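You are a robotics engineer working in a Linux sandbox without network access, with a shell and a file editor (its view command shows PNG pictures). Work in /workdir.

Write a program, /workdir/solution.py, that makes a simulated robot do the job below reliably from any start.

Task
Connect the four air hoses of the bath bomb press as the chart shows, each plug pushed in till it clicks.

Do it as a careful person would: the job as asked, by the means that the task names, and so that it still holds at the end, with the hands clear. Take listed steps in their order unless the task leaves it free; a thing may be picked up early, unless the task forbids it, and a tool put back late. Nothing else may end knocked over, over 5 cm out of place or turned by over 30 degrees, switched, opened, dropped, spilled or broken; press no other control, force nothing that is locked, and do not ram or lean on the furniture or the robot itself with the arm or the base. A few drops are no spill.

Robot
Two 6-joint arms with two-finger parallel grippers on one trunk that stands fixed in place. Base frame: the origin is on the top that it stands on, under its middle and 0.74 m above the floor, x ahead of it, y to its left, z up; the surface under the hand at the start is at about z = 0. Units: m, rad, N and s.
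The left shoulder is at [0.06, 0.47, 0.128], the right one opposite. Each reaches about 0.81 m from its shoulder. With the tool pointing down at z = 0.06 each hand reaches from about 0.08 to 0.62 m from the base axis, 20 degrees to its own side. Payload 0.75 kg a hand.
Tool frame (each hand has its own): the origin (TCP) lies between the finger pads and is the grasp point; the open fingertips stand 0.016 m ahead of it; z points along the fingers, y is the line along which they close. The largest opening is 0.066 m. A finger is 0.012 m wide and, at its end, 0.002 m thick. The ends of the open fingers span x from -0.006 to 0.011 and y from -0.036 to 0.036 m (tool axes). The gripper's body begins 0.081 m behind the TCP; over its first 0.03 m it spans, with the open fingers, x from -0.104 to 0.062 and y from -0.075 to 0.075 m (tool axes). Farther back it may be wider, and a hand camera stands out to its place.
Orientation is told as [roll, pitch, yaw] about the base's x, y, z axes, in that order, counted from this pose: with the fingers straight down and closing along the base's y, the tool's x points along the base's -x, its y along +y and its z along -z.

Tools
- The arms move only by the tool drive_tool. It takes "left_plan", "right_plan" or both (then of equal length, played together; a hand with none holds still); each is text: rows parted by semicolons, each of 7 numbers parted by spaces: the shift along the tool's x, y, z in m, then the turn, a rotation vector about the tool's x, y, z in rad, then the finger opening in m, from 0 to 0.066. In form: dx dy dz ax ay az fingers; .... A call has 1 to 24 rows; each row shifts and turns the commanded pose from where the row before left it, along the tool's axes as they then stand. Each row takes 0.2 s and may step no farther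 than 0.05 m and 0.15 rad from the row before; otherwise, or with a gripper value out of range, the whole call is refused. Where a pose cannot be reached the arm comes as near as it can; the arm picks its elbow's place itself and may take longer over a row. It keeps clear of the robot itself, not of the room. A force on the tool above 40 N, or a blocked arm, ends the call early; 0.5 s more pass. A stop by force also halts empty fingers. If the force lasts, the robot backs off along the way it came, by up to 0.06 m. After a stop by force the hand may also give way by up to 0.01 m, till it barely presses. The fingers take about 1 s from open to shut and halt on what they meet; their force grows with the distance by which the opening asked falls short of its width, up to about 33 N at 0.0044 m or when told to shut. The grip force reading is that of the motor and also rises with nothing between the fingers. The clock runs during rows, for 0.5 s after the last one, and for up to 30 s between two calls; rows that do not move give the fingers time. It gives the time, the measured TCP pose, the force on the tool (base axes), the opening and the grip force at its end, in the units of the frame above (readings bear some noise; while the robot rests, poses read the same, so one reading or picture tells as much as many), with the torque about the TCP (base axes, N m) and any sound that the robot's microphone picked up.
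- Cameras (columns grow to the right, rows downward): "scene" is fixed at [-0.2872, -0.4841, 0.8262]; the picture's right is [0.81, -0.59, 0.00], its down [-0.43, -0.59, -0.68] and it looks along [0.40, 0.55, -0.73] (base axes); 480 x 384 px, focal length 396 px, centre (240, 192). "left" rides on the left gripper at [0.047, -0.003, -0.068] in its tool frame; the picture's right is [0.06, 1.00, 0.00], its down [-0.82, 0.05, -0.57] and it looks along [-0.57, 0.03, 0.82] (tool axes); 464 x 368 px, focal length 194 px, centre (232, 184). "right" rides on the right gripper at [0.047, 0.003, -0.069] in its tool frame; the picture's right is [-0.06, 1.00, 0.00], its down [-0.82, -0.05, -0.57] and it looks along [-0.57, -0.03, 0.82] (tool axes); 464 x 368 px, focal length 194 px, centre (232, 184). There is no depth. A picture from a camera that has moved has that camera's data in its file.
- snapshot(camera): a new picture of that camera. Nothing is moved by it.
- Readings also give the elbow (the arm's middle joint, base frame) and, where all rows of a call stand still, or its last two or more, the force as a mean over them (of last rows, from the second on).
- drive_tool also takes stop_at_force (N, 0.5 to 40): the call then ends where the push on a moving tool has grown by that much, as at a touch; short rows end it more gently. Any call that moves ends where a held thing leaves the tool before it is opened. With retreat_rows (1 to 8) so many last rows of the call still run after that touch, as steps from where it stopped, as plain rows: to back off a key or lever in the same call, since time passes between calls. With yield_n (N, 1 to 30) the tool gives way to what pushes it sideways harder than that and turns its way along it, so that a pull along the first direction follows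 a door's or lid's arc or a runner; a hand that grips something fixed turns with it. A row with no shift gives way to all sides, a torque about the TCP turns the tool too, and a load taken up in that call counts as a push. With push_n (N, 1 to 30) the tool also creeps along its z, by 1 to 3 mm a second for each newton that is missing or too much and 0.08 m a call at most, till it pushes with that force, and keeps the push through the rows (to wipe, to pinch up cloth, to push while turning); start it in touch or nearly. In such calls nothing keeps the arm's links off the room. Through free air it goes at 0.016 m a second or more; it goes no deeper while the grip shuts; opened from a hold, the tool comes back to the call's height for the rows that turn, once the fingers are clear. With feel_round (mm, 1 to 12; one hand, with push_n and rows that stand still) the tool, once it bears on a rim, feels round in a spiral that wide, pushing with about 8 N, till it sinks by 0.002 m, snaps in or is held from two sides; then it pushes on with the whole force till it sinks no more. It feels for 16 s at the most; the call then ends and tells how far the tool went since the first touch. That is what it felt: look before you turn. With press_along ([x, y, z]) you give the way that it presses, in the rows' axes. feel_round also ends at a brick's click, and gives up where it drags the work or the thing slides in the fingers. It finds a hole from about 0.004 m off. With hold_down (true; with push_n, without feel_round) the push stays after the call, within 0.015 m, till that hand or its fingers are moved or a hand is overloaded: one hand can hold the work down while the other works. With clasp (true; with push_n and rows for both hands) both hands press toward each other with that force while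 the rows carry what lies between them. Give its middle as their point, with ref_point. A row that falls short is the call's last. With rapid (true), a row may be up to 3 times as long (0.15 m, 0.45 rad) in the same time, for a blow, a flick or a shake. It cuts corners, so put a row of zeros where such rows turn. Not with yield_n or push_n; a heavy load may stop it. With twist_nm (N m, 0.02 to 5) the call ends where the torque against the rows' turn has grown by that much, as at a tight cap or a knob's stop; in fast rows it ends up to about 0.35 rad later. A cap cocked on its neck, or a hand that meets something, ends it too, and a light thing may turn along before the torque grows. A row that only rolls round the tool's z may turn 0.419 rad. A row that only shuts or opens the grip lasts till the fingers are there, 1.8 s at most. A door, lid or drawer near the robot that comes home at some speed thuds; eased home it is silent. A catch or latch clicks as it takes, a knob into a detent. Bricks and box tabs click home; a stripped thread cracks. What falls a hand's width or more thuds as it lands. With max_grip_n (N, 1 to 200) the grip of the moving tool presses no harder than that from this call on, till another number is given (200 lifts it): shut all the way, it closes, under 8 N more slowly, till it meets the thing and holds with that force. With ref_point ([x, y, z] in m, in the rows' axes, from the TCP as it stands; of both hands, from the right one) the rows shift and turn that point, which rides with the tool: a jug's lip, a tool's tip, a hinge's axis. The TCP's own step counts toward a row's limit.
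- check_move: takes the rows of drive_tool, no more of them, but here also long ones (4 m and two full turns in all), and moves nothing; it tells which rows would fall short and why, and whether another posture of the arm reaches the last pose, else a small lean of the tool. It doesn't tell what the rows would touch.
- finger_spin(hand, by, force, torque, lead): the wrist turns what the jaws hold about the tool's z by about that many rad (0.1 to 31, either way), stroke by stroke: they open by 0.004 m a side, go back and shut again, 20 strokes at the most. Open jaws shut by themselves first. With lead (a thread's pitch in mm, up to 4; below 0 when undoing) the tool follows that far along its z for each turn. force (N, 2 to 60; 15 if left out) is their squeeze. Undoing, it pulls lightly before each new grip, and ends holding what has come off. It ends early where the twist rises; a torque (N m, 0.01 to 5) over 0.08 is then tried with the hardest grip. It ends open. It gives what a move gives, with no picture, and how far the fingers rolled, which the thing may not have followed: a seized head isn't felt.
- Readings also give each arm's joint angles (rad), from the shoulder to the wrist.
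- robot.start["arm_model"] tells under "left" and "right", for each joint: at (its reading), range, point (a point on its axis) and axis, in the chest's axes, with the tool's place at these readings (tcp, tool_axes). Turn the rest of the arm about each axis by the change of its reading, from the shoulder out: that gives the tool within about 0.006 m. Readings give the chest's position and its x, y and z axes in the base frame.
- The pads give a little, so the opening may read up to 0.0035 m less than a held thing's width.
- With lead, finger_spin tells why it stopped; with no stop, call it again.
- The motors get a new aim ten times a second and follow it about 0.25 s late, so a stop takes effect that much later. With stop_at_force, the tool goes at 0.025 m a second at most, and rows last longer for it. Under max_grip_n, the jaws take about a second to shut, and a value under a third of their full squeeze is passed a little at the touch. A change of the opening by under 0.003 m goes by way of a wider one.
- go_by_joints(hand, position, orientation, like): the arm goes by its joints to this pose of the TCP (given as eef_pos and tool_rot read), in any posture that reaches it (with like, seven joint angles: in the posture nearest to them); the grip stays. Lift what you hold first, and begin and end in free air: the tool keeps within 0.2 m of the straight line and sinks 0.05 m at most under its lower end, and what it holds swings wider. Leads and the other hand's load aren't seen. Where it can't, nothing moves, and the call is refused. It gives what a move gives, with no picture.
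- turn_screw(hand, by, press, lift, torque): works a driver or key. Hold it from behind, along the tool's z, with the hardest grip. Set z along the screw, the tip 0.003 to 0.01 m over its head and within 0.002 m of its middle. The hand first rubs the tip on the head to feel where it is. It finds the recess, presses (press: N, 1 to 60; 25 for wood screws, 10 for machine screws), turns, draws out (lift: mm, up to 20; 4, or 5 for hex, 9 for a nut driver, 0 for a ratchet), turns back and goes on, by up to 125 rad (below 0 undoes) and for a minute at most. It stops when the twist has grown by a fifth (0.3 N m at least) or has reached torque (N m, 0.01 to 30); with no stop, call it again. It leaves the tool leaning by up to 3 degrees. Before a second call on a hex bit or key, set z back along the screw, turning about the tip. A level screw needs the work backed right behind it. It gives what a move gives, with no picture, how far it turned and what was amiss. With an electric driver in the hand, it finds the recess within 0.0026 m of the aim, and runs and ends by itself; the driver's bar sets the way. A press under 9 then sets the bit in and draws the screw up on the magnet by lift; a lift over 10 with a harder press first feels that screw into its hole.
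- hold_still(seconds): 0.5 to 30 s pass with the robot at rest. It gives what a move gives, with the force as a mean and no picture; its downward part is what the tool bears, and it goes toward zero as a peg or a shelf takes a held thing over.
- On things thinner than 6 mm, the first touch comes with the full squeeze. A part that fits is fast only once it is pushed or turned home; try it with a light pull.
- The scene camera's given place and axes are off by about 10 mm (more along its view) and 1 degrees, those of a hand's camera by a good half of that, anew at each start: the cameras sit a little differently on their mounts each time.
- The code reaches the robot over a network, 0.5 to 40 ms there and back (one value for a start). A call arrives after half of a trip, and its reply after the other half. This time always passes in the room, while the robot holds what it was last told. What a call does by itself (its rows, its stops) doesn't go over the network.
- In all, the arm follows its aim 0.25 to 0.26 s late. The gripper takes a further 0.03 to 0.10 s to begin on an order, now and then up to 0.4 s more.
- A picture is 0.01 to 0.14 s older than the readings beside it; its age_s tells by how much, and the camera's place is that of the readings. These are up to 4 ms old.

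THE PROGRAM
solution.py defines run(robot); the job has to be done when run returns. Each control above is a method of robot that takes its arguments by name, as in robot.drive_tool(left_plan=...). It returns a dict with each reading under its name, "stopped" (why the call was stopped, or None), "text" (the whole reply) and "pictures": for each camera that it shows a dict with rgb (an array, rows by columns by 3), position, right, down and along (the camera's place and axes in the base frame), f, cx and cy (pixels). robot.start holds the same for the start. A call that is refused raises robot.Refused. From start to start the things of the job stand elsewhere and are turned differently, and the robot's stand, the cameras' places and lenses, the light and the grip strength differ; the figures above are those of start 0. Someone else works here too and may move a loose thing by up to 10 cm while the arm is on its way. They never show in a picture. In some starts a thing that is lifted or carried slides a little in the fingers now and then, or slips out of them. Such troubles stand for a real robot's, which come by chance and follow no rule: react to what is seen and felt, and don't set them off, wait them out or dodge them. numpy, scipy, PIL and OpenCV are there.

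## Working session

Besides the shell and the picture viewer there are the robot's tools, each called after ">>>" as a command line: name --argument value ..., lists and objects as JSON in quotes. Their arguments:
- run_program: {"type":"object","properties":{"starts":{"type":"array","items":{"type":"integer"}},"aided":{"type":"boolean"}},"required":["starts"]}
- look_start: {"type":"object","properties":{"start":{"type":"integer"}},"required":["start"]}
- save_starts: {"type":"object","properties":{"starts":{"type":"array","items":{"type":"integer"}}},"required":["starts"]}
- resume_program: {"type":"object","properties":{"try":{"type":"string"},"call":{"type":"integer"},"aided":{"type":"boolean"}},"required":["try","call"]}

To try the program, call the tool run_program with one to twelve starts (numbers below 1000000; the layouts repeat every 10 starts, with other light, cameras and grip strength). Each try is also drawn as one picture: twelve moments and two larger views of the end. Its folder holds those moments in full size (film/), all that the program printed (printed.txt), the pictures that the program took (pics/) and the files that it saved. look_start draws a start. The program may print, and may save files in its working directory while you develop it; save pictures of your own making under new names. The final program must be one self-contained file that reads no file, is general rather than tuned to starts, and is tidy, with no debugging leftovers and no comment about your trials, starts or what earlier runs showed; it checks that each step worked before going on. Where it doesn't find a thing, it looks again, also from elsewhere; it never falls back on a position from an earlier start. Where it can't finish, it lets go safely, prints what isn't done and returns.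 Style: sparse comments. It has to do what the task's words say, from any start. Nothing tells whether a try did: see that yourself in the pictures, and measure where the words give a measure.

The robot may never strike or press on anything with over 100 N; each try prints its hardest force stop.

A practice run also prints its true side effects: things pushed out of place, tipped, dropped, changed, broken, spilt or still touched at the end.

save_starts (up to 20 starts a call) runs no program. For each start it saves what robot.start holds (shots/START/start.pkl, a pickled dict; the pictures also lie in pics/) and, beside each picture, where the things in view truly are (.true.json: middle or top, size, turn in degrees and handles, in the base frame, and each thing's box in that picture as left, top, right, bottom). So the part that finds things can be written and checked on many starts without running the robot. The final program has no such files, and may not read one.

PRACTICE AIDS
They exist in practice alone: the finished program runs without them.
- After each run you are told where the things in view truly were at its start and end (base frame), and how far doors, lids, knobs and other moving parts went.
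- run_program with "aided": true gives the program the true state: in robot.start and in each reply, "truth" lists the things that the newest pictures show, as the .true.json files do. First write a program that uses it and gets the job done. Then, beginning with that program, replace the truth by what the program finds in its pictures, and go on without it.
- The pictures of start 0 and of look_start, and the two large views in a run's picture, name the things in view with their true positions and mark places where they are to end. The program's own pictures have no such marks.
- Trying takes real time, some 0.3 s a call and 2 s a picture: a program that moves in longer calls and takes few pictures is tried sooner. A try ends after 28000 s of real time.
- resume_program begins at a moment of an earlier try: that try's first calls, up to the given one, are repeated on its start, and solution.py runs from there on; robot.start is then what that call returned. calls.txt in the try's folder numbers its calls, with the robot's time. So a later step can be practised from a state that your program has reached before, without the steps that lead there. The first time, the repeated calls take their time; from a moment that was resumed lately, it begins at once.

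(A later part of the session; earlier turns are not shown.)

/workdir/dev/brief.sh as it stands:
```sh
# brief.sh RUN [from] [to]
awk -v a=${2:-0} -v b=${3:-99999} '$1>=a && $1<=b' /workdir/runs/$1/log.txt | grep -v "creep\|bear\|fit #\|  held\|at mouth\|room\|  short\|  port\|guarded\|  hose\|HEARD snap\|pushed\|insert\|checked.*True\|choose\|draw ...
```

```bash
cd /workdir && cat src/e_job.py
```

```text
def gripper_points():
    """Points on the half-open gripper's hull, in the tool frame."""
    edges = [((0.009, 0.019, 0.016), (0.026, 0.038, -0.05)), ((-0.001, 0.019, 0.016), (-0.026, 0.038, -0.05)),
             ((0.025, 0, -0.079), (0.025, 0.075, -0.079)), ((-0.022, 0, -0.079), (-0.022, 0.075, -0.079)),
             ((-0.104, 0.022, -0.098), (-0.117, 0.022, -0.12)), ((0.055, 0.012, -0.062), (0.062, 0.02, -0.09))]
    points = np.vstack([np.linspace(a, b, 7) for a, b in edges])
    return np.vstack([points, points * [1, -1, 1]])


GRIPPER = gripper_points()
PRESS_BOXES = (((-0.0025, -0.265, -1), (1, 0.265, 0.077)), ((0.04, -0.265, -1), (1, 0.265, 0.14)),
               ((0.05, -0.265, -1), (1, -0.115, 0.295)), ((0.15, -1, -1), (1, 1, 1)))
TILTS, PICK_OPENING = (25, 32), 0.030
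TRAVEL_Z, PEEL_ZS = 0.10, (0.21, 0.18)
ARM_BASE_R, POST_R = 0.15, 0.07

# Poses of the left hand for the first pictures (x, y, z, yaw, tilt); the right hand mirrors them.
PRESS_VIEWS = ((0.17, 0.2, 0.2, -15, 35), (0.2, 0.22, 0.1, -20, 35), (0.19, 0.13, 0.13, -15, 45),
               (0.2, 0.1, 0.1, 25, 30), (0.2, 0.02, 0.13, -20, 35))
TABLE_VIEWS = ((0.14, 0, 0.14, 0, -10), (0.14, 0.18, 0.17, 0, -10))

Take = namedtuple("Take", "cost arm item skew tilt by_hose")


def grasp_pose(item, tilt):
    """The tool's pose round a lying plug or hose, the fingertips just off the table."""
    pose = tool_pose(item[:3, 3], np.arctan2(item[1, 0], item[0, 0]) / DEG, tilt)
    depth = (0.0054 - 0.0057 * np.sin(tilt * DEG)) / np.cos(tilt * DEG)
    return pose @ frame(at=[-0.0035, 0, depth - 0.0165])


def take_pose(take):
    return shifted(grasp_pose(swung(take.item, take.skew), take.tilt), [0, 0, 0.0025 * take.by_hose])


def between_jaws(held):
    """A plug's pose in the tool frame once the jaws have centred it and turned it square."""
    x = unit(held[:3, 0] * [1, 0, 1])
    y = np.array([0, -np.sign(x[0]), 0])
    return frame(np.c_[x, y, np.cross(x, y)], held[:3, 3] * [1, 0, 1])


def holds_plug(arm):
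    return 0.0115 < arm.gap < 0.0158


class Job:
    def __init__(self, robot):
        self.arms = [Arm(robot, hand) for hand in HANDS]
        self.press = None
        self.seated = set()
        self.lying = {colour: [] for colour in CHART}
        self.agenda, self.tried, self.snags = [], [], []
        self.searches = 0

    def free_ports(self, colour):
        return [k for k in CHART[colour] if k not in self.seated]

    def connected(self, but):
        return [colour for colour in CHART if colour != but and self.seated & set(CHART[colour])]

    def port_pose(self, port, held, depth):
        """The tool's pose with the held plug's tip this deep in the port."""
        return self.press @ frame(at=PORTS[port] + [depth - TIP, 0, 0]) @ inverse(held)

    # Moving about

    def clear(self, arm, path):
        """Whether the gripper keeps off the press and the seated plugs all along the path."""
        if self.press is None:
            return True
        boxes = PRESS_BOXES + tuple((PORTS[k] - [0.045, 0.01, 0.01], PORTS[k] + 0.01) for k in self.seated)
        points = np.vstack([place(inverse(self.press) @ arm.true_pose(q), GRIPPER) for q in path])
        return not any(((points > low) & (points < high)).all(1).any() for low, high in boxes)

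    def can_stand(self, arm, pose):
        """The arm's joint angles at this pose, or None if it is out of reach or has no room there."""
        if np.hypot(*pose[:2, 3]) < POST_R or np.hypot(*(pose[:3, 3] - arm.chain.points[0])[:2]) < ARM_BASE_R:
            return None
        q = arm.posture(pose)
        return q if arm.within_limits(q, 0.11) and self.clear(arm, [q]) else None

    def way_over(self, start, goal, height):
        """Poses that lead up from start, round the robot's post and down to goal."""
        up, over = (shifted(pose, [0, 0, max(height - pose[2, 3], 0)]) for pose in (start, goal))
        line = np.linspace(up[:3, 3], over[:3, 3], 9)[1:-1]
        nearest = line[np.hypot(*line[:, :2].T).argmin()]
        via = []
        if np.hypot(*nearest[:2]) < min(0.14, np.hypot(*up[:2, 3]), np.hypot(*over[:2, 3])) - 0.01:
            via = [frame(up[:3, :3], [0.16, *nearest[1:]])]
        poses = [start, up, *via, over, goal]
        return [b for a, b in zip(poses, poses[1:]) if np.abs(a - b).max() > 1e-6] or [goal]

    def feasible(self, arm, *stops, height=TRAVEL_Z):
        poses = [p for a, b in zip((arm.tool(),) + stops, stops) for p in self.way_over(a, b, height)]
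        path = arm.route(poses)
        if not path or not self.clear(arm, path):
            return False
        self.make_room(arm)
        return arm.clears_itself(path)

    def can_take(self, take, *then):
        """Whether the arm can make this grasp, with some room to spare from the robot's body, and go on."""
        grasp = take_pose(take)
        post, base = -grasp[:2, 3], take.arm.chain.points[0, :2] - grasp[:2, 3]
        inward = unit(post if np.hypot(*post) < np.hypot(*base) else base)
        return (self.can_stand(take.arm, grasp) is not None
                and self.feasible(take.arm, shifted(grasp, [*0.008 * inward, -0.007]))
                and self.feasible(take.arm, grasp, *then))

    def shift(self, arm, *poses):
        path = arm.route(poses, roughly=True)
        if path is None:
            raise Stuck("out of reach")
        arm.follow(path)

    def travel(self, arm, goal, height=TRAVEL_Z):
        self.shift(arm, *self.way_over(arm.tool(), goal, height))

    def park(self, arm):
        here, home = arm.tool(), tool_pose([0.2, 0.37 * arm.side, 0.27], 0, 0)
        if distance(here, home) > 0.03:
            up = shifted(here, [0, 0, max(TRAVEL_Z - here[2, 3], 0)])
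            via = frame(here[:3, :3], [np.clip(here[0, 3], 0.14, 0.2), here[1, 3], max(here[2, 3], 0.15)])
            via[1, 3] += 0.03 * arm.side * (arm.side * here[1, 3] < 0)
            arm.follow(arm.route([up, via, home], roughly=True) or [arm.posture(home)])
        arm.wary = False

    def make_room(self, arm):
        self.park(self.arms[arm is self.arms[0]])

    # Looking

    def survey(self, higher):
        """Calibrates cameras and joints on the press, and notes where the plugs lie."""
        shots, of_table = [], []
        for arm in self.arms:
            arm.opening = OPEN
            self.park(arm)
        for arm in self.arms:
            own = []
            self.make_room(arm)
            for x, y, z, yaw, tilt in PRESS_VIEWS + TABLE_VIEWS:
                self.shift(arm, tool_pose([x, y * arm.side, z + higher], yaw * arm.side, tilt))
                own.append(arm.look())
            mount = fit_mount(own, arm.mount)
            if mount is None:
                raise Stuck("the fingers were not seen")
            arm.mount = mount
            for shot in own:
                shot.hide_fingers()
            shots += own
            of_table += own[len(PRESS_VIEWS):]
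        matches = [match_nuts(shot) for shot in shots]
        if not any(matches):
            raise Stuck("the press was not seen")
        guess = press_frame(*np.median([match[2] for match in matches if match], axis=0))
        self.press = calibrate(self.arms, shots, matches, guess)
        for shot, colour in itertools.product(of_table, CHART):
            self.note_plugs(shot, colour)

    def loose_plugs(self, shot, colour, near=None, bridge=0):
        back, eye = inverse(self.press), shot.camera()[:3, 3]
        seated = [place(self.press, PORTS[k] - [BARREL_END, 0, 0]) for k in CHART[colour] if k in self.seated]

        def where(middles):
            local = place(back, middles)
            good = (local[:, 0] < -0.004) | (np.abs(local[:, 1]) > 0.265)
            for spot in seated:
                good &= np.linalg.norm(np.cross(unit(middles - eye), spot - eye), axis=1) > 0.014
            return good if near is None else good & (np.linalg.norm(middles - near, axis=1) < 0.02)

        return [Sighting(score, pose, shot) for score, pose in spot_plugs(shot, colour, where, bridge)]

    def note_plugs(self, shot, colour, bridge=0):
        """Adds the plugs in a picture to those known, keeping the likeliest."""
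        def trust(plug):
            return plug.score - 0.08 * sum(distance(take.item, plug.pose) < 0.015 for take in self.tried)

        kept = []
        for plug in sorted(self.lying[colour] + self.loose_plugs(shot, colour, bridge=bridge), key=trust, reverse=True):
            if plug.score > 0.5 and all(distance(plug.pose, other.pose) > 0.013 for other in kept):
                kept.append(plug)
        self.lying[colour] = kept[:len(self.free_ports(colour))]

    def look_down(self, x, y, tilt=-5):
        """A picture of the table round this place, by whichever hand gets there more easily, or None."""
        for back in (0, 0.03, -0.03):
            goal = tool_pose([x - back, y, 0.14 + abs(back)], 0, tilt)
            for arm in sorted(self.arms, key=lambda a: np.linalg.norm(a.tool()[:2, 3] - [x, y]) - a.side * y):
                if arm.side * y > -0.04 and self.feasible(arm, goal):
                    arm.opening = OPEN
                    self.travel(arm, goal)
                    return arm.look()
        return None

    def find(self, colour):
        """Looks down at the table, first where the colour was last seen, till its loose plugs show."""
        hints = [plug.pose[:3, 3] for plug in self.lying[colour]]
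        x, y, _ = np.mean(hints or place(self.press, PORTS[self.free_ports(colour)] - [0.12, 0, 0]), axis=0)
        y += (0, 0.07, -0.07)[self.searches % 3]
        self.searches += 1
        self.lying[colour], shots = [], []
        views = [(a, b, tilt) for a, tilt in ((0.19, -5), (0.14, -22)) for b in np.arange(-0.3, 0.31, 0.15)]
        views.sort(key=lambda view: np.hypot(view[0] + 0.004 * view[2] - x, view[1] - y))
        views.insert(0, (np.clip(x + 0.01, 0.13, 0.19), np.clip(y, -0.3, 0.3), -5 if x > 0.085 else -18))
        for count, view in enumerate(views):
            shot = self.look_down(*view)
            if shot:
                shots.append(shot)
                self.note_plugs(shot, colour)
            sure = [plug for plug in self.lying[colour] if plug.score > (SURE if count < 3 else 0.7)]
            if len(sure) == len(self.free_ports(colour)):
                break
        for shot in () if sure else shots:
            self.note_plugs(shot, colour, bridge=10)
        return [right_way_round(plug, colour) for plug in self.lying[colour]]

    def see_hose(self, colour, plug):
        """The pieces of a plug's hose; takes another look if much of it does not show."""
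        pieces = trace_hose([plug.shot], colour, plug.pose)
        if len(pieces) < 18:
            x, y, _ = place(pieces[-1].pose if pieces else plug.pose, [-0.04, 0, 0])
            shot = self.look_down(np.clip(x + 0.03, 0.13, self.press[0, 3] - 0.06), np.clip(y, -0.3, 0.3))
            pieces = max(pieces, trace_hose([plug.shot, shot or plug.shot], colour, plug.pose), key=len)
        return pieces

    def see_held(self, arm, shot, colour, held):
        """The held plug's pose in the tool frame, from a picture."""
        if not holds_plug(arm):
            raise Stuck("the plug has left the fingers")
        pose, share = fit_plug([(shot, arm.mount)], colour, held, [0.002, 0.0004, 0.0015, 0.1, 0.02], in_hand=True)
        if share >= 0.8:
            return pose
        for slide, sink, tip in itertools.product((-0.007, 0, 0.007), (-0.003, 0.003), (-0.25, 0, 0.25)):
            other, better = fit_plug([(shot, arm.mount)], colour, held, [0.006, 0.0004, 0.003, 0.2, 0.02],
                                     start=held @ nudge([slide, 0, sink, 0, tip, 0]), in_hand=True)
            if better > share + 0.05:
                pose, share = other, better
        return pose

    def see_port(self, shot, port):
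        """How far one port's nut lies from where it is expected, or None if it does not show."""
        camera = inverse(self.press) @ shot.camera()
        x = np.zeros(3)
        for reach in (6, 3, 2):
            index, seen, normals, facing = press_edges(shot, shifted(camera, -x), reach)
            own = EDGE_PORT[index] == port
            edges = index[own], seen[own], normals[own], facing
            if own.sum() < 6:
                return None
            x = robust_fit(lambda v: edge_misses(shot, shifted(camera, -v), edges) / 0.5,
                           x, [0.001, 0.003, 0.002], scale=reach)
        return self.press[:3, :3] @ x

    # Choosing

    def way_is_crossed(self, colour, plugs, pieces):
        """Whether a loose hose lies across these plugs' way to their ports."""
        mouths = place(self.press, PORTS[self.free_ports(colour)] * [1, 1, 0] + [-0.04, 0, HOSE_R])
        ways = np.vstack([np.linspace(plug.pose[:3, 3], mouth, 80) for plug in plugs for mouth in mouths])
        loose = [other for other in CHART if other not in (colour, *self.connected(colour))]
        return any(lain_on(shot, np.eye(4), ways, loose) for shot in {sighting.shot for sighting in plugs + pieces})

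    def pinned(self, colour, plug, pieces, twin):
        """Index of the last piece of hose that a connected hose pins down on the plug's way to a port, or None."""
        others, back = self.connected(colour), inverse(self.press)
        farthest = np.argmax([0] + [distance(piece.pose, plug.pose) for piece in pieces])
        span = [(back @ plug.pose)[1, 3], *PORTS[self.free_ports(colour), 1]]
        under = []
        for k, (_, piece, shot) in enumerate(pieces[:farthest]):
            # Where both strands cross a hose together, the upper one hides whether the lower one passes under it.
            doubled = any(distance(piece, other.pose) < 0.01 for other in twin)
            if lain_on(shot, piece, HOSE_AND_SIDES if doubled else HOSE_TOP, others):
                under += [k] * bool(k < 2 or min(span) < (back @ piece)[1, 3] < max(span))
        snagged = any(distance(plug.pose, snag) < 0.03 for snag in self.snags)
        if snagged or lain_on(plug.shot, plug.pose, PLUG_TOP, others):
            under.append(0)
        return max(under, default=None)

    def grudge(self, arm, item, skew):
        """Cost of trying again what has been tried at this place."""
        return sum(1.5 + (t.arm is arm) + (t.skew == skew) for t in self.tried if distance(t.item, item) < 0.015)

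    def routes_to_port(self, colour, plug, skews):
        """Ways to take a plug lying like this straight to a port: (take, port, seat)."""
        for arm, skew, tilt in itertools.product(self.arms, skews, TILTS):
            grasp = grasp_pose(swung(plug, skew), tilt)
            q0 = self.can_stand(arm, grasp)
            for port in self.free_ports(colour) if q0 is not None else ():
                seat = self.port_pose(port, between_jaws(inverse(grasp) @ plug), HOME_DEPTH)
                q1 = self.can_stand(arm, seat)
                if q1 is not None:
                    out = seat[:2, 3] - arm.chain.points[0, :2]
< truncated lines 297-414 >
...rm, shifted(pose, [0, 0, 0.015]))
        arm.creep(shifted(pose, [0, 0, 0.003]))

    def let_go(self, arm):
        if arm.opening == SHUT:
            arm.grip(0.026)
        back = shifted(arm.tool(), [0, 0, 0.015]) @ frame(at=[0, 0, -0.04])
        self.shift(arm, back if arm.route([back], roughly=True) else shifted(arm.tool(), [0, 0, 0.035]))

    def move(self, colour, take, end, lands):
        """Picks up a plug or its hose and lays it down with the tool at end, so that the plug lands as given."""
        if self.pick(colour, take) is not None:
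            if take.by_hose:
                # Without slack a hose can stay looped round a finger.
                self.travel(take.arm, frame(end[:3, :3], [*end[:2, 3], TRAVEL_Z]))
                end = shifted(end, 0.04 * unit((take.item - end)[:3, 3] * [1, 1, 0]))
            self.set_down(take.arm, end)
            self.lying[colour] = [Sighting(0, lands, None)]
        self.let_go(take.arm)

    def lay_aside(self, colour, plugs):
        """Moves a plug that can't go straight to a port to where it can; False if there is no way."""
        ports = place(self.press, PORTS[self.free_ports(colour)])
        shot = self.look_down(0.15, np.clip((ports[:, 1].mean() + plugs[0].pose[1, 3]) / 2, -0.25, 0.25))
        takes = [(take, plug.pose) for plug in plugs for take in self.all_takes(colour, plug)]
        takes.sort(key=lambda pair: pair[0].cost)
        for take, plug in itertools.islice((pair for pair in takes if self.can_take(pair[0])), 8):
            arm, grasp = take.arm, take_pose(take)
            hold = inverse(axis_frame([*plug[:2, 3], BARREL_R], plug[:3, 0] * [1, 1, 0])) @ grasp
            hold = hold if take.by_hose else inverse(between_jaws(inverse(grasp) @ plug))
            spots = (spot for spot in self.free_spots(colour, shot or plugs[0].shot, plug)
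                     if self.can_stand(arm, spot @ hold) is not None and any(self.routes_to_port(colour, spot, [0])))
            for spot in itertools.islice(spots, 4):
                if self.feasible(arm, grasp, spot @ hold):
                    self.move(colour, take, spot @ hold, spot)
                    return True
        return False

    def drags(self, colour, pieces, pin):
        """Ways to draw a plug past its pin and the crossings beyond: (cost, take, the tool's last pose, the plug's)."""
        shots, others = {piece.shot for piece in pieces}, self.connected(colour)
        anchors = place(self.press, PORTS[[k for k in CHART[colour] if k in self.seated]])
        crossings = [k for k, (_, piece, shot) in enumerate(pieces) if lain_on(shot, piece, HOSE_AND_SIDES, others)]
        for take in self.hose_takes(colour, pieces[pin:]):
            index = [piece.pose is take.item for piece in pieces].index(True)
            pivot = pieces[max([pin] + [k for k in crossings if k < index - 2])].pose[:3, 3]
            length, out = 0.034 + 0.01 * index, take.item[:3, 3] - pivot
            for angle, past in itertools.product((0, -25, 25, -50, 50), (0.08, 0.05)):
                end = pivot + turn([0, 0, angle * DEG]) @ unit(out) * (length + past)
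                slack = (np.linalg.norm(anchors - end, axis=1) < HOSE_LENGTH[colour] - length).all()
                if slack and end[0] > 0.08 and np.linalg.norm(out) > 0.028:
                    line = np.linspace(take.item[:3, 3], end, 50)
                    cost = take.cost + abs(angle) / 40 - 30 * past - 10 * np.linalg.norm(out)
                    cost -= 4 * take.arm.side * end[1]
                    cost += 2.5 * any(lain_on(shot, np.eye(4), line, others) for shot in shots)
                    lands = frame(at=pivot + past * unit(end - pivot))
                    yield cost, take, shifted(take_pose(take), end - line[0]), lands

    def draw_out(self, colour, pieces, pin):
        """Drags a plug by its hose from under the connected hoses, or just elsewhere; False if there is no way."""
        drags = sorted(self.drags(colour, pieces, pin) if pieces else (), key=lambda drag: drag[0])
        drags = ((take, end, lands) for _, take, end, lands in drags
                 if all(self.can_stand(take.arm, pose) is not None for pose in (take_pose(take), end)))
        for take, end, lands in itertools.islice(drags, 30):
            if self.can_take(take, end):
                self.move(colour, take, end, lands)
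                return True
        return False

    def draw_into_sight(self, colour):
        """Follows a hose from its seated plug to where it is lost, and pulls it out there; False if there is no way."""
        traces, views = [[]], ((0.09, 0), (0.06, 0.07), (0.06, -0.07))
        for port, (back, aside) in itertools.product(self.seated & set(CHART[colour]), views):
            tail = place(self.press, PORTS[port] + [[TAIL - BARREL_END, 0, 0], [TAIL - BARREL_END - 0.01, 0, 0]])
            shot = self.look_down(tail[0, 0] - back, tail[0, 1] + aside)
            if shot:
                eye = shot.camera()[:3, 3]
                near, far = eye + (tail - eye) * (HOSE_R - eye[2]) / (tail[0, 2] - eye[2])
                traces.append(trace_hose([shot], colour, axis_frame(near, near - far) @ frame(at=[-TAIL, 0, 0]), 50))
        pieces = [piece._replace(pose=swung(piece.pose, 180)) for piece in max(traces, key=len)[:7:-1]]
        return self.draw_out(colour, pieces, 0)

    def line_up(self, arm, colour, port, held):
        """Looks at plug and port; gives the plug's pose in the tool frame and how far the port lies off."""
        for back, low in ((0.02, 0.002), (0.03, 0.012), (0.04, -0.01)):
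            arm.creep(shifted(self.port_pose(port, held, -back), [0, 0, -low]), 2, 0.002)
            shot = arm.look()
            held, error = self.see_held(arm, shot, colour, held), self.see_port(shot, port)
            if error is not None:
                return held, error
        raise Stuck("the port was not seen")

    def tipped_clear(self, arm, port, held):
        """The held plug's pose, leant a little about its tip if the gripper would else touch the press."""
        for lean in (0, 4, 8):
            leant = held @ nudge([TIP, 0, 0, 0, lean * DEG, 0]) @ frame(at=[-TIP, 0, 0])
            q = arm.joints_for(self.port_pose(port, leant, HOME_DEPTH), arm.q)
            if q is not None and self.clear(arm, [q]):
                return leant
        raise Stuck("the plug sits badly in the fingers")

    def insert(self, arm, colour, port, held):
        """Lines the held plug up with the port and pushes it home; True once it has clicked."""
        for aside in (0, 0.0015, -0.0015):
            held, error = self.line_up(arm, colour, port, held)
            mouth = shifted(self.port_pose(port, self.tipped_clear(arm, port, held), 0), error + [0, 0, aside])
            arm.creep(shifted(mouth, -0.011 * self.press[:3, 0]))
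            arm.creep(shifted(mouth, -0.003 * self.press[:3, 0]), 5, 0.0013)
            if self.push_home(arm, mouth):
                return True
            self.back_out(arm, port, held)
        return False

    def back_out(self, arm, port, held):
        for depth in (-0.004, -0.03):
            arm.creep(self.port_pose(port, held, depth), 2, 0.006)

    def push_home(self, arm, mouth):
        """Raises the push step by step, keeping the hand on the port's axis, till the click."""
        axis, clicks = self.press[:3, 0], arm.clicks
        with suppress(Stuck):
            arm.creep(shifted(mouth, 0.002 * axis))
            push, last = 0, (arm.tool()[:3, 3] - mouth[:3, 3]) @ axis
            while arm.clicks == clicks and push < 36 and -arm.force @ axis < 33:
                miss = difference(mouth, arm.tool())
                depth = -miss[:3] @ axis
                if push >= 9 and depth < 0.0025 or depth > 0.018 or not holds_plug(arm):
                    break
                miss[:3] += axis * (2 * depth - last)
                # Near the limit of the joints' give there is room for one more step only, so it is a larger one.
                more = 2.25 if np.abs(arm.aim - arm.q).max() < 0.108 else 5.5
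                arm.bear(miss * [1, 1, 1, 0.7, 0.7, 0.7], more * axis)
                push, last = push + more, depth
        arm.send([arm.q])
        if arm.clicks == clicks:
            return False
        home = arm.tool()
        arm.bear(np.zeros(6), -9 * axis)
        fast = (home[:3, 3] - arm.tool()[:3, 3]) @ axis < 0.006
        arm.send([arm.q])
        return fast

    def deliver(self, colour, arm, port, held, rest, heights=()):
        """Plugs in what the hand holds; if that fails, lays it down with the tool at the pose rest."""
        try:
            front = self.port_pose(port, held, -0.04)
            self.travel(arm, front, next((z for z in heights if self.feasible(arm, front, height=z)), TRAVEL_Z))
            if self.insert(arm, colour, port, held):
                self.seated.add(port)
                print(f"{colour} plug clicked into {PORT_NAMES[port]}")
        except Stuck as trouble:
            print(f"{colour} plug for {PORT_NAMES[port]}: {trouble}")
            self.snags += [rest] * isinstance(trouble, Caught)
        if port not in self.seated and holds_plug(arm):
            if distance(arm.tool(), self.port_pose(port, held, 0)) < 0.02:
                self.back_out(arm, port, held)
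            self.set_down(arm, rest)
        self.let_go(arm)

    def check_port(self, colour, port):
        """Looks whether the port holds its plug; one that is not home is drawn out and plugged in anew."""
        seat = self.press @ frame(at=PORTS[port] - [BARREL_END, 0, 0])
        shot = self.look_down(seat[0, 3] - 0.11, seat[1, 3])
        if shot is None:
            return
        barrel = place(seat, list(itertools.product((-0.004, 0, 0.004, 0.008), (-0.004, 0, 0.004), [0.003])))
        covered = sum(shot.values(shot.hoses[other], barrel, 0).mean() for other in self.connected(colour))
        if shot.values(paint_share(shot, colour), barrel, 1).mean() < max(0.65 * (1 - covered), 0.3):
            return self.seated.discard(port)
        plug, _ = max((fit_plug([(shot, shot.camera())], colour, seat, [0.005, 0.0015, 0.001, 0.03, 0.03],
                                start=seat @ frame(at=[-out, 0, 0])) for out in (0, 0.006)), key=lambda fit: fit[1])
        if port in self.seated and distance(plug, seat) < 0.005:
            return
        self.seated.discard(port)
        grasp, arm = grasp_pose(plug, TILTS[1]), self.arms[int(seat[1, 3] < 0)]
        if self.feasible(arm, grasp):
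            arm.opening = PICK_OPENING
            self.travel(arm, shifted(grasp, [0, 0, 0.02]))
            arm.creep(grasp, 3, 0.0015)
            held = between_jaws(inverse(arm.tool()) @ plug)
            arm.grip(SHUT)
            self.back_out(arm, port, held)
            self.deliver(colour, arm, port, held, shifted(grasp, [-0.09, 0, BARREL_R - PORTS[port, 2]]))

    def connect(self, colour):
        """One attempt at one plug of this colour."""
        plugs = self.find(colour)
        if not plugs:
            if self.draw_into_sight(colour):
                return
            self.agenda = [other for other in self.agenda if other != colour]
            raise Stuck("no loose plug was seen")
        hoses = [self.see_hose(colour, plug) for plug in plugs]
        # Lifted high, a loose hose comes off its neighbours instead of sliding under them.
        heights = PEEL_ZS if len(plugs) == 2 and self.way_is_crossed(colour, plugs, sum(hoses, [])) else ()
        twins = hoses[::-1] if len(hoses) == 2 else [[]]
        pins = [self.pinned(colour, *each) for each in zip(plugs, hoses, twins)]
        buried = [(hose, pin) for hose, pin in zip(hoses, pins) if pin is not None]
        if self.searches % 5 and any(self.draw_out(colour, hose, pin) for hose, pin in buried):
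            return
        choice = self.choose(colour, plugs, pins, 5.5)
        if choice is None and (self.lay_aside(colour, plugs) or any(self.draw_out(colour, hose, 0) for hose in hoses)):
            return
        choice = choice or self.choose(colour, plugs, pins, np.inf)
        if choice is None:
            raise Stuck("no plug is within reach")
        take, port = choice
        held = self.pick(colour, take)
        if held is None:
            return self.let_go(take.arm)
        self.attempt(self.deliver, colour, take.arm, port, held, take_pose(take), heights)
        take.arm.mishap |= port not in self.seated
        if port in self.seated:
            self.lying[colour], self.searches = [plug for plug in plugs if plug.pose is not take.item], 0

    def attempt(self, step, *arguments):
        """Runs a step; if it gets stuck, says why and frees the hands."""
        try:
            step(*arguments)
        except (Stuck, ValueError) as trouble:
            print(*arguments[:1], "stuck:", trouble)
            for arm in self.arms:
                arm.mishap |= isinstance(trouble, Caught)
                with suppress(Stuck):
                    low = frame(arm.tool()[:3, :3], [*arm.tool()[:2, 3], 0.025])
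                    if arm.opening == SHUT and arm.gap > 0.0005 and (inverse(self.press) @ low)[0, 3] < -0.05:
                        self.shift(arm, low)
                with suppress(Stuck):
                    if arm.opening == SHUT or arm.tool()[2, 3] < TRAVEL_Z - 0.02:
                        self.let_go(arm)

    def check_press(self):
        places = place(self.press, [[-0.13, y, 0] for y in (0.16, 0.05, -0.05, -0.16)])
        self.press = follow_press([shot for x, y, _ in places if (shot := self.look_down(x, y))], self.press)

    def look_over(self):
        """Makes sure of the press's place and of what each port holds."""
        self.attempt(self.check_press)
        for port, colour in sorted((port, colour) for colour in CHART for port in CHART[colour]):
            self.attempt(self.check_port, colour, port)
        for arm in self.arms:
            arm.mishap = False

    def work(self):
        """Connects hose after hose, looks all ports over, and goes back to what is missing."""
        for _ in range(3):
            self.agenda = [colour for colour in CHART for _ in range(12)]
            while self.agenda:
                colour = self.agenda.pop(0)
                if self.free_ports(colour):
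                    self.attempt(self.connect, colour)
                if any(arm.mishap for arm in self.arms):
                    self.look_over()
            self.look_over()
            if len(self.seated) == len(PORTS):
                return


def run(robot):
    job = Job(robot)
    for higher in (0, 0.04):
        if job.press is None:
            job.attempt(lambda: job.survey(higher))
    if job.press is not None:
        job.work()
    for arm in job.arms:
        job.attempt(lambda: job.park(arm))
    missing = [f"{colour} plug in {PORT_NAMES[port]}" for colour in CHART for port in job.free_ports(colour)]
    print("Not done: " + ", ".join(missing) if missing else "All four hoses are connected.")
```

```bash
cd /workdir && sed -n 295,418p src/e_job.py; cat src/d_arm.py
```

```text
                if q1 is not None:
                    out = seat[:2, 3] - arm.chain.points[0, :2]
                    reach, lever = np.linalg.norm(out), abs(out[1])
                    cost = (skew / 20) ** 2 + 0.8 * abs(q1[5] - q0[5]) + 4 * reach + 30 * max(lever - 0.46, 0)
                    cost += 0.8 * (tilt != TILTS[PORT_NAMES[port].startswith("ram")])
                    yield Take(cost, arm, plug, skew, tilt, False), port, seat

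    def choose(self, colour, plugs, pins, patience):
        """The best (take, port) that can be carried out with no more trouble than this, or None."""
        each = [list(self.routes_to_port(colour, plug.pose, (0, -10, 10, -20, 20, -30, 30))) for plug in plugs]
        ranked = []
        for k, plug in enumerate(plugs):
            for take, port, seat in each[k]:
                trouble = 8 * finger_room(plug.shot, plug.pose, BARREL_R, take.skew)[0]
                trouble += self.grudge(take.arm, plug.pose, take.skew)
                cost = take.cost + trouble + 6 * (pins[k] is not None)
                if len(plugs) == 2:
                    on_left = place(inverse(plug.pose), plugs[1 - k].pose[:3, 3])[1] < 0
                    cost += 2.5 * on_left + 2.5 * (on_left != (port == CHART[colour][0]))
                    cost += 4 * all(other[1] == port for other in each[1 - k])
                if trouble < patience:
                    ranked.append((cost, take, port, seat))
        for _, take, port, seat in sorted(ranked, key=lambda option: option[0]):
            if self.can_take(take, shifted(seat, -0.05 * self.press[:3, 0])):
                return take, port
        return None

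    def hose_takes(self, colour, pieces):
        """Ways to get hold of these pieces of hose, away from any other hose that lies on them."""
        others = [other for other in CHART if other != colour]
        crossed = [piece.pose for piece in pieces if lain_on(piece.shot, piece.pose, HOSE_TOP, others)]
        for _, item, shot in pieces:
            cost = 8 * finger_room(shot, item, HOSE_R, 0)[0] + 4 * any(distance(item, c) < 0.025 for c in crossed)
            for arm, flip, tilt in itertools.product(self.arms, (0, 180), (0, 20)):
                yield Take(cost + tilt / 40 + self.grudge(arm, item, flip), arm, item, flip, tilt, True)

    def all_takes(self, colour, plug):
        """Every way to get hold of a plug, by its barrel or by its hose."""
        for skew in (0, -15, 15, -30, 30):
            cost = 8 * finger_room(plug.shot, plug.pose, BARREL_R, skew)[0] + (skew / 20) ** 2
            for arm, flip, tilt in itertools.product(self.arms, (0, 180), (25, 5)):
                extra = flip / 180 + (25 - tilt) / 20 + self.grudge(arm, plug.pose, skew + flip)
                yield Take(cost + extra, arm, plug.pose, skew + flip, tilt, False)
        for take in self.hose_takes(colour, trace_hose([plug.shot], colour, plug.pose)):
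            if distance(take.item, plug.pose) > 0.038:
                yield take._replace(cost=take.cost + 1 + 25 * distance(take.item, plug.pose))

    def free_spots(self, colour, shot, plug):
        """Clear places on the table for this plug, near its port, best first."""
        patch = np.array(list(itertools.product(np.arange(-0.028, 0.029, 0.004), np.arange(-0.02, 0.021, 0.004), [0])))
        ports, spots = place(self.press, PORTS[self.free_ports(colour)]), []
        for x, y, yaw in itertools.product(np.arange(-0.22, -0.07, 0.035), np.arange(-0.36, 0.33, 0.04),
                                           range(-180, 180, 30)):
            spot = swung(self.press @ frame(at=[x, y, BARREL_R]), yaw)
            cost = 20 * shot.values(shot.clutter, place(spot, patch), 0.15).mean() + abs(yaw) / 150
            cost += 3 * np.linalg.norm(ports - spot[:3, 3], axis=1).min() + 10 * distance(spot, plug)
            cost += np.linalg.norm(difference(spot, plug)[3:])
            roomy = min(np.linalg.norm(spot[:2, 3] - arm.chain.points[0, :2]) for arm in self.arms) > ARM_BASE_R + 0.04
            if roomy and spot[0, 3] > 0.09 and np.hypot(*spot[:2, 3]) > 0.145 and distance(spot, plug) > 0.05:
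                spots.append((cost, spot))
        return [spot for _, spot in sorted(spots, key=lambda s: s[0])]

    # Handling

    def pick_plug(self, colour, take):
        """Takes a plug from the table; gives its pose in the tool frame, or None."""
        arm = take.arm
        shot = arm.look()
        seen = [plug.pose for plug in self.loose_plugs(shot, colour, take.item[:3, 3])
                if plug.pose[:3, 0] @ take.item[:3, 0] > 0.85]
        if not seen:
            return None
        guess, spread = min(seen, key=lambda pose: distance(pose, take.item)), [0.004, 0.004, 0.0015, 0.06, 0.15]
        views = [(shot, shot.camera())]
        plug, share = fit_plug(views, colour, guess, spread)
        skew = (take.skew + difference(take.item, plug)[5] / DEG).round()
        _, middle, opening = finger_room(shot, plug, BARREL_R, skew)
        for height in (0.022, 0.008):
            if share < 0.4:
                return None
            arm.creep(shifted(grasp_pose(plug @ middle, take.tilt), [0, 0, height]), 2 + (opening < 0.027), 0.002)
            shot = arm.look()
            views.append((shot, shot.camera()))
            plug, share = fit_plug(views, colour, guess, spread, start=plug)
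            if abs(opening - arm.opening) > 0.003:
                arm.grip(opening)
        if not arm.creep(grasp_pose(plug @ middle, take.tilt), 2, 0.004):
            return None
        held = between_jaws(inverse(arm.tool()) @ plug)
        arm.grip(SHUT)
        return held if holds_plug(arm) else None

    def pick_hose(self, colour, take):
        """Takes a hose that lies on the table or a little above it; gives its pose in the tool frame, or None."""
        arm, piece = take.arm, take.item
        for aside in (0.024, 0.009):
            shot = arm.look()
            score, piece, _ = settle_on_hose(shot, paint_share(shot, colour), piece, aside)
            grasp = take_pose(take._replace(item=piece))
            if score < 0.5 or self.can_stand(arm, grasp) is None:
                return None
            arm.creep(shifted(grasp, [0, 0, 0.04]), 2, 0.002)
        _, middle, opening = finger_room(shot, piece, HOSE_R, take.skew)
        grasp = take_pose(take._replace(item=piece @ middle, skew=0))
        arm.grip(opening)
        arm.creep(shifted(grasp, [0, 0, 0.016]), 3, 0.0015)
        arm.touch_down(grasp)
        held = inverse(arm.tool()) @ piece
        arm.grip(SHUT)
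        return held if 0.0005 < arm.gap < 0.004 else None

    def pick(self, colour, take):
        self.tried.append(take)
        take.arm.opening = PICK_OPENING
        self.travel(take.arm, shifted(take_pose(take), [0, 0, 0.05]))
        take.arm.wary = take.by_hose
        return (self.pick_hose if take.by_hose else self.pick_plug)(colour, take)

    def set_down(self, arm, pose):
        self.travel(arm, shifted(pose, [0, 0, 0.015]))
        arm.creep(shifted(pose, [0, 0, 0.003]))

    def let_go(self, arm):
        if arm.opening == SHUT:


class Stuck(Exception):
    """A move could not be planned or did not get through."""


class Caught(Stuck):
    """A move met more force than a free hose gives."""


class Arm:
    """One arm: its calibration, and moves that allow for its soft, sticking joints."""
    STICTION = np.array([0.0058, 0.0095, 0.0085, 0.0035, 0.003, 0.005])
    STIFFNESS = np.array([72.0, 140, 180, 65, 60, 30])
    TAUT = 15

    def __init__(self, robot, hand):
        self.robot, self.hand, self.side = robot, hand, 1 if hand == "left" else -1
        self.chain = Chain(robot.start, hand)
        self.offsets = np.zeros(12)
        self.clicks, self.mishap, self.wary = 0, False, False
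        self.read(robot.start)
        picture = robot.start["pictures"].get(hand) or robot.snapshot(camera=hand)["pictures"][hand]
        axes = squared_up(np.c_[picture["right"], picture["down"], picture["along"]])
        self.mount = inverse(self.chain.pose(self.q)) @ frame(axes, picture["position"])
        self.aim, self.way, self.opening = self.q, np.zeros(6), min(self.gap, OPEN)

    def read(self, reply):
        told = frame(tool_rot(*reply[self.hand + "_tool_rot"]), reply[self.hand + "_eef_pos"])
        rough = np.array(reply[self.hand + "_joint angles"])[Chain.JOINTS]
        fine = self.chain.solve(told, rough)
        self.q = fine if fine is not None and np.abs(fine - rough).max() < 0.05 else rough
        self.gap = reply[self.hand + "_finger_gap"]
        self.force, self.torque = (np.array(reply[self.hand + key]) for key in ("_contact_force", "_wrist_torque"))
        self.listen(reply)

    def listen(self, reply):
        heard = str(reply.get("heard"))
        self.clicks += "snap" in heard or "click" in heard
        self.mishap |= "pop" in heard

    def true_pose(self, q):
        return self.chain.pose(q + self.offsets[:6]) @ nudge(self.offsets[6:])

    def tool(self):
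        return self.true_pose(self.q)

    def joints_for(self, pose, near):
        q = self.chain.solve(pose @ inverse(nudge(self.offsets[6:])), near + self.offsets[:6])
        return None if q is None else q - self.offsets[:6]

    def within_limits(self, q, margin):
        return q is not None and ((q > self.chain.limits[:, 0] + margin) & (q < self.chain.limits[:, 1] - margin)).all()

    def posture(self, pose):
        """Joint angles of the elbow-up posture at this pose, whatever their limits, or None."""
        out = pose[:3, 3] - 0.2 * pose[:3, 2] - self.chain.points[0]
        swing = np.arctan2(-self.side * out[1], out[0])
        q = self.joints_for(pose, np.array([swing, 0.2, 1.6, 0, 1.4, swing + self.side * heading(pose)]))
        return None if q is None or q[4] < 0.2 else np.r_[q[:5], wrapped(q[5])]

    def look(self):
        reply = self.robot.snapshot(camera=self.hand)
        self.listen(reply)
        return Shot(self, reply["pictures"][self.hand], self.q, self.gap)

    def rows(self, aims):
        poses = [self.chain.pose(q) for q in [self.aim, *aims]]
        steps = [inverse(a) @ b for a, b in zip(poses, poses[1:])]
        return {self.hand + "_plan": "; ".join(
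            " ".join(f"{v:.6f}" for v in (*s[:3, 3], *turn_vector(s[:3, :3]), self.opening)) for s in steps)}

    def send(self, aims, **guard):
        """Plays rows through these joint angles, and one at rest."""
        rows, last = [], self.aim
        for q in aims:
            move = difference(self.chain.pose(q), self.chain.pose(last))
            count = int(max(np.linalg.norm(move[:3]) / 0.044, np.linalg.norm(move[3:]) / 0.135)) + 1
            rows += [last + (q - last) * (k + 1) / count for k in range(count)]
            last = q
        rows.append(last)
        for first in range(0, len(rows), 24):
            try:
                reply = self.robot.drive_tool(**self.rows(rows[first:first + 24]), **guard)
            except self.robot.Refused as refusal:
                raise Stuck(str(refusal)) from None
            self.read(reply)
            self.aim = rows[first:first + 24][-1]
            if reply["stopped"]:
                self.aim = self.q
                raise (Stuck if "left the tool" in reply["stopped"] else Caught)(reply["stopped"])

    def route(self, poses, roughly=False):
        """Joint angles along straight lines through the poses; None if they leave the arm's reach."""
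        q, path, start = self.q, [], self.tool()
        for pose in poses:
            end = self.posture(pose)
            if end is None:
                return None
            spin = self.side * (end[5] - q[5] - end[0] + q[0])
            spin += wrapped(heading(pose) - heading(start) - spin)
            lean = turn_vector(turn([0, 0, -spin]) @ pose[:3, :3] @ start[:3, :3].T)
            move = pose[:3, 3] - start[:3, 3]
            count = int(max(np.linalg.norm(move) / 0.03, np.hypot(spin, np.linalg.norm(lean)) / 0.12)) + 1
            for share in np.arange(1, count + 1) / count:
                rot = turn([0, 0, spin * share]) @ turn(lean * share) @ start[:3, :3]
                q = self.joints_for(frame(rot, start[:3, 3] + move * share), q)
                if roughly and q is not None:
                    q = np.clip(q, *(self.chain.limits + [0.03, -0.03]).T)
                if not self.within_limits(q, 0.02):
                    return None
                path.append(q)
            start = pose
        return path

    def clears_itself(self, path):
        some = [path[k] for k in np.unique(np.linspace(0, len(path) - 1, 24).round().astype(int))]
        try:
            return not self.robot.check_move(**self.rows(some)).get(self.hand + " hand would fall short")
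        except self.robot.Refused:
            return False

    def friction(self, q):
        """The most that the joints' friction adds to the force reading in this posture."""
        force_per_torque = np.linalg.pinv(self.chain.jacobian(q)[1].T)[:3]
        return np.linalg.norm(np.abs(force_per_torque) @ (self.STICTION * self.STIFFNESS))

    def pull(self):
        """The size of the pure force at the fingertips that best explains the joints' torques."""
        jac = self.chain.jacobian(self.q)[1] / (self.STICTION * self.STIFFNESS)
        return np.linalg.norm(np.linalg.pinv(jac[:3].T) @ jac.T @ np.r_[self.force, self.torque])

    def haul(self, path):
        """Goes along a path slowly and step by step, backing off if a hose comes taut."""
        passed, limit = [self.q], np.clip(2 * max(map(self.friction, [self.q, *path])) - 8, 18, 40)
        try:
            for q in path:
                self.send([q], stop_at_force=float(limit))
                if self.pull() > self.TAUT:
                    raise Caught("a hose came taut")
                passed.append(q)
        except Caught:
            self.send(passed[:-4:-1])
            raise

    def follow(self, path):
        before = self.q
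        (self.haul if self.opening == SHUT or self.wary else self.send)(path)
        late = path[-1] - (path[-3] if len(path) > 2 else before)
        self.take_stock(np.where(np.abs(late) > 0.012, np.sign(late), 0))
        if np.linalg.norm(difference(self.tool(), self.true_pose(path[-1])) * [1, 1, 1, 0.2, 0.2, 0.2]) > 0.028:
            raise Stuck("the arm fell short")

    def take_stock(self, moved):
        """Corrects the record of the command: a joint that has moved trails it by its stiction."""
        lag = np.clip(self.aim - self.q, -2 * self.STICTION, 2 * self.STICTION)
        self.aim = self.q + np.where(moved, (lag + moved * self.STICTION) / 2, lag)
        self.way = np.where(moved, moved, self.way)

    def creep(self, pose, tries=1, within=0.0007):
        """Short, exact steps, each joint aimed beyond its goal by as much as it sticks; True once there."""
        for _ in range(tries):
            goal, before = self.joints_for(pose, self.q), self.q
            if not self.within_limits(goal, 0):
                raise Stuck("out of reach")
            way = np.sign(goal - before)
            lead = way * self.STICTION * np.where(way == self.way, 1, 0.75)
            aim = goal + lead
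            aim = np.where(way * (aim - self.aim) > 0, aim, self.aim + goal - before)
            aim = np.where(np.abs(goal - before) > 0.001, aim, self.aim)
            self.send([(self.aim + aim) / 2, aim, aim])
            self.take_stock(np.where(np.abs(self.q - before) > 0.003, np.sign(self.q - before), 0))
            if distance(self.tool(), pose) < within:
                return True
        return False

    def bear(self, move, force):
        """Shifts the command by a small move, and by the give of the joints under more force."""
        jac = self.chain.jacobian(self.q + self.offsets[:6])[1]
        self.send([self.aim + np.linalg.solve(jac, move) + jac[:3].T @ force / self.STIFFNESS])

    def touch_down(self, pose):
        self.creep(pose, 2, 0.002)
        self.bear(np.zeros(6), np.array([0, 0, -4.0]))

    def grip(self, opening):
        self.opening = opening
        self.send([self.aim] * 2)
```

```bash
cd /workdir && bash dev/brief.sh 036_start320 | sed -n 150,420p | grep -v checked | grep -E "PRINT|find|take|pick|DRAW|LAY|set down|drawn" | cut -c1-150 | head -150
```

```text
938 drawn False
941 take left (178.5 -150.0 y-22) -30 25 plug 4.7
952 pick 0.0137 [ 0.7 -1.4  0.6]
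957 PRINT yellow plug for regulator OUT: a hose came taut
964 set down (177.0 -148.1 20.8 y-52 p25.0) 0.0137
1008 find #182 yellow ['0.87(178.5 -145.5 y-52)']
1011 DRAW OUT
1011 drawn False
1014 take left (178.5 -145.5 y-52) 0 25 plug 2.4
1024 pick 0.0137 [  1.2 -12.5   0.7]
1029 PRINT yellow plug for regulator OUT: a hose came taut
1036 set down (177.0 -143.6 20.8 y-53 p25.0) 0.0137
1080 find #199 yellow ['0.88(181.5 -144.0 y-45)']
1083 DRAW OUT
1083 drawn False
1085 take right (181.5 -144.0 y-45) -20 25 plug 7.5
1087 pick None 0.0296 [0.5 1.7 2.8]
1100 find #205 yellow ['0.74(106.5 -78.0 y-142)']
1106 take left (106.5 -78.0 y-142) 10 25 plug 4.2
1108 pick None 0.0296 [ 0.7 -1.   3.3]
1119 find #210 yellow ['0.87(181.5 -142.5 y-45)']
1122 DRAW OUT
1122 drawn False
1122 LAY ASIDE
1128 take right (181.5 -142.5 y-45) -15 25 plug 8.1
1130 pick None 0.0296 [-0.2  0.5  2.3]
1165 find #224 yellow ['0.67(448.5 295.5 y7)']
1168 DRAW OUT
1168 drawn False
1168 LAY ASIDE
1171 DRAW OUT
1171 drawn False
1171 PRINT yellow stuck: no plug is within reach
1183 find #230 yellow ['0.71(436.5 294.0 y-173)']
1186 LAY ASIDE
1189 DRAW OUT
1189 drawn False
1189 PRINT yellow stuck: no plug is within reach
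1201 find #236 yellow ['0.70(439.5 297.0 y-173)']
1204 LAY ASIDE
1207 DRAW OUT
1207 drawn False
1207 PRINT yellow stuck: no plug is within reach
1210 find #239 red ['1.00(159.0 16.5 y105)', '0.98(183.0 18.0 y98)']
1219 take right (183.0 18.0 y98) 0 25 plug 3.9
1227 pick 0.0137 [ 0.5 -0.3  5.3]
1263 PRINT red plug clicked into ram DOWN
1268 find #246 red ['1.00(169.5 -22.5 y105)']
1273 take right (169.5 -22.5 y105) -30 25 plug 5.4
1283 pick 0.0133 [ 1.9 -0.6  3.4]
1314 PRINT red plug clicked into valve A
1319 find #252 blue ['1.00(45.0 -273.0 y180)', '1.00(46.5 -315.0 y-165)']
1327 take right (45.0 -273.0 y180) 0 32 plug 4.9
1336 pick 0.0137 [-0.3 -0.4  4.8]
1383 PRINT blue plug clicked into ram UP
1388 find #259 blue ['1.00(46.5 -316.5 y-165)']
1392 take right (46.5 -316.5 y-165) 10 25 plug 5.3
1402 pick 0.0137 [0.  1.4 5.2]
1453 PRINT blue plug clicked into valve B
1529 find #286 black ['0.68(393.0 277.5 y-150)']
1529 LAY ASIDE
1532 DRAW OUT
1532 drawn False
1532 PRINT black stuck: no plug is within reach
1566 find #298 black ['0.69(394.5 279.0 y-150)']
1566 LAY ASIDE
1570 DRAW OUT
1570 drawn False
1570 PRINT black stuck: no plug is within reach
1604 find #310 black ['0.70(238.5 -148.5 y-22)']
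1607 DRAW OUT
1609 take right (172.6 -119.9 3.0 y-7) 0 0 hose 0.0
1621 pick 0.0023 [ 0.6  0.1 15. ]
1636 set down (114.9 -56.2 16.6 y-7) 0.0019
1666 find #317 black ['0.74(157.5 -106.5 y-67)']
1688 take left (157.5 -106.5 y-67) -20 25 plug 3.6
1699 pick 0.0137 [-2.   5.   5.9]
1734 PRINT black plug clicked into compressor OUT
1761 find #330 yellow ['0.83(241.5 -165.0 y-22)']
1768 LAY ASIDE
1774 DRAW OUT
1774 drawn False
1786 PRINT yellow stuck: no plug is within reach
1798 find #336 yellow ['0.79(243.0 -166.5 y-22)']
1801 LAY ASIDE
1807 DRAW OUT
1807 drawn False
1818 PRINT yellow stuck: no plug is within reach
1830 find #342 yellow ['0.81(241.5 -165.0 y-22)']
1837 LAY ASIDE
1843 DRAW OUT
1843 drawn False
1855 PRINT yellow stuck: no plug is within reach
1858 find #345 yellow ['0.85(241.5 -165.0 y-22)']
1861 LAY ASIDE
1867 DRAW OUT
1867 drawn False
1879 PRINT yellow stuck: no plug is within reach
1891 find #351 yellow ['0.81(243.0 -166.5 y-22)']
1898 LAY ASIDE
1904 DRAW OUT
1904 drawn False
1915 PRINT yellow stuck: no plug is within reach
1927 find #357 yellow ['0.81(243.0 -166.5 y-22)']
1932 LAY ASIDE
1938 DRAW OUT
1938 drawn False
1949 PRINT yellow stuck: no plug is within reach
1952 find #360 yellow ['0.84(241.5 -165.0 y-22)']
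1955 LAY ASIDE
1961 DRAW OUT
1961 drawn False
1973 PRINT yellow stuck: no plug is within reach
1985 find #366 yellow ['0.78(243.0 -166.5 y-22)']
1992 LAY ASIDE
1998 DRAW OUT
1998 drawn False
2009 PRINT yellow stuck: no plug is within reach
2021 find #372 yellow ['0.78(240.0 -165.0 y-22)']
2028 LAY ASIDE
2034 DRAW OUT
2034 drawn False
2046 PRINT yellow stuck: no plug is within reach
2049 find #375 yellow ['0.85(241.5 -165.0 y-22)']
2052 LAY ASIDE
2058 DRAW OUT
2058 drawn False
2070 PRINT yellow stuck: no plug is within reach
2082 find #381 yellow ['0.82(243.0 -166.5 y-22)']
2085 LAY ASIDE
2091 DRAW OUT
2091 drawn False
2102 PRINT yellow stuck: no plug is within reach
2114 find #387 yellow ['0.80(243.0 -166.5 y-22)']
2121 LAY ASIDE
2127 DRAW OUT
2127 drawn False
2138 PRINT yellow stuck: no plug is within reach
2180 find #402 yellow ['0.84(243.0 -165.0 y-22)']
2183 LAY ASIDE
2189 DRAW OUT
2189 drawn False
2201 PRINT yellow stuck: no plug is within reach
2213 find #408 yellow ['0.79(241.5 -166.5 y-22)']
2220 LAY ASIDE
2226 DRAW OUT
2226 drawn False
2237 PRINT yellow stuck: no plug is within reach
2249 find #414 yellow ['0.80(241.5 -165.0 y-22)']
2256 LAY ASIDE
```

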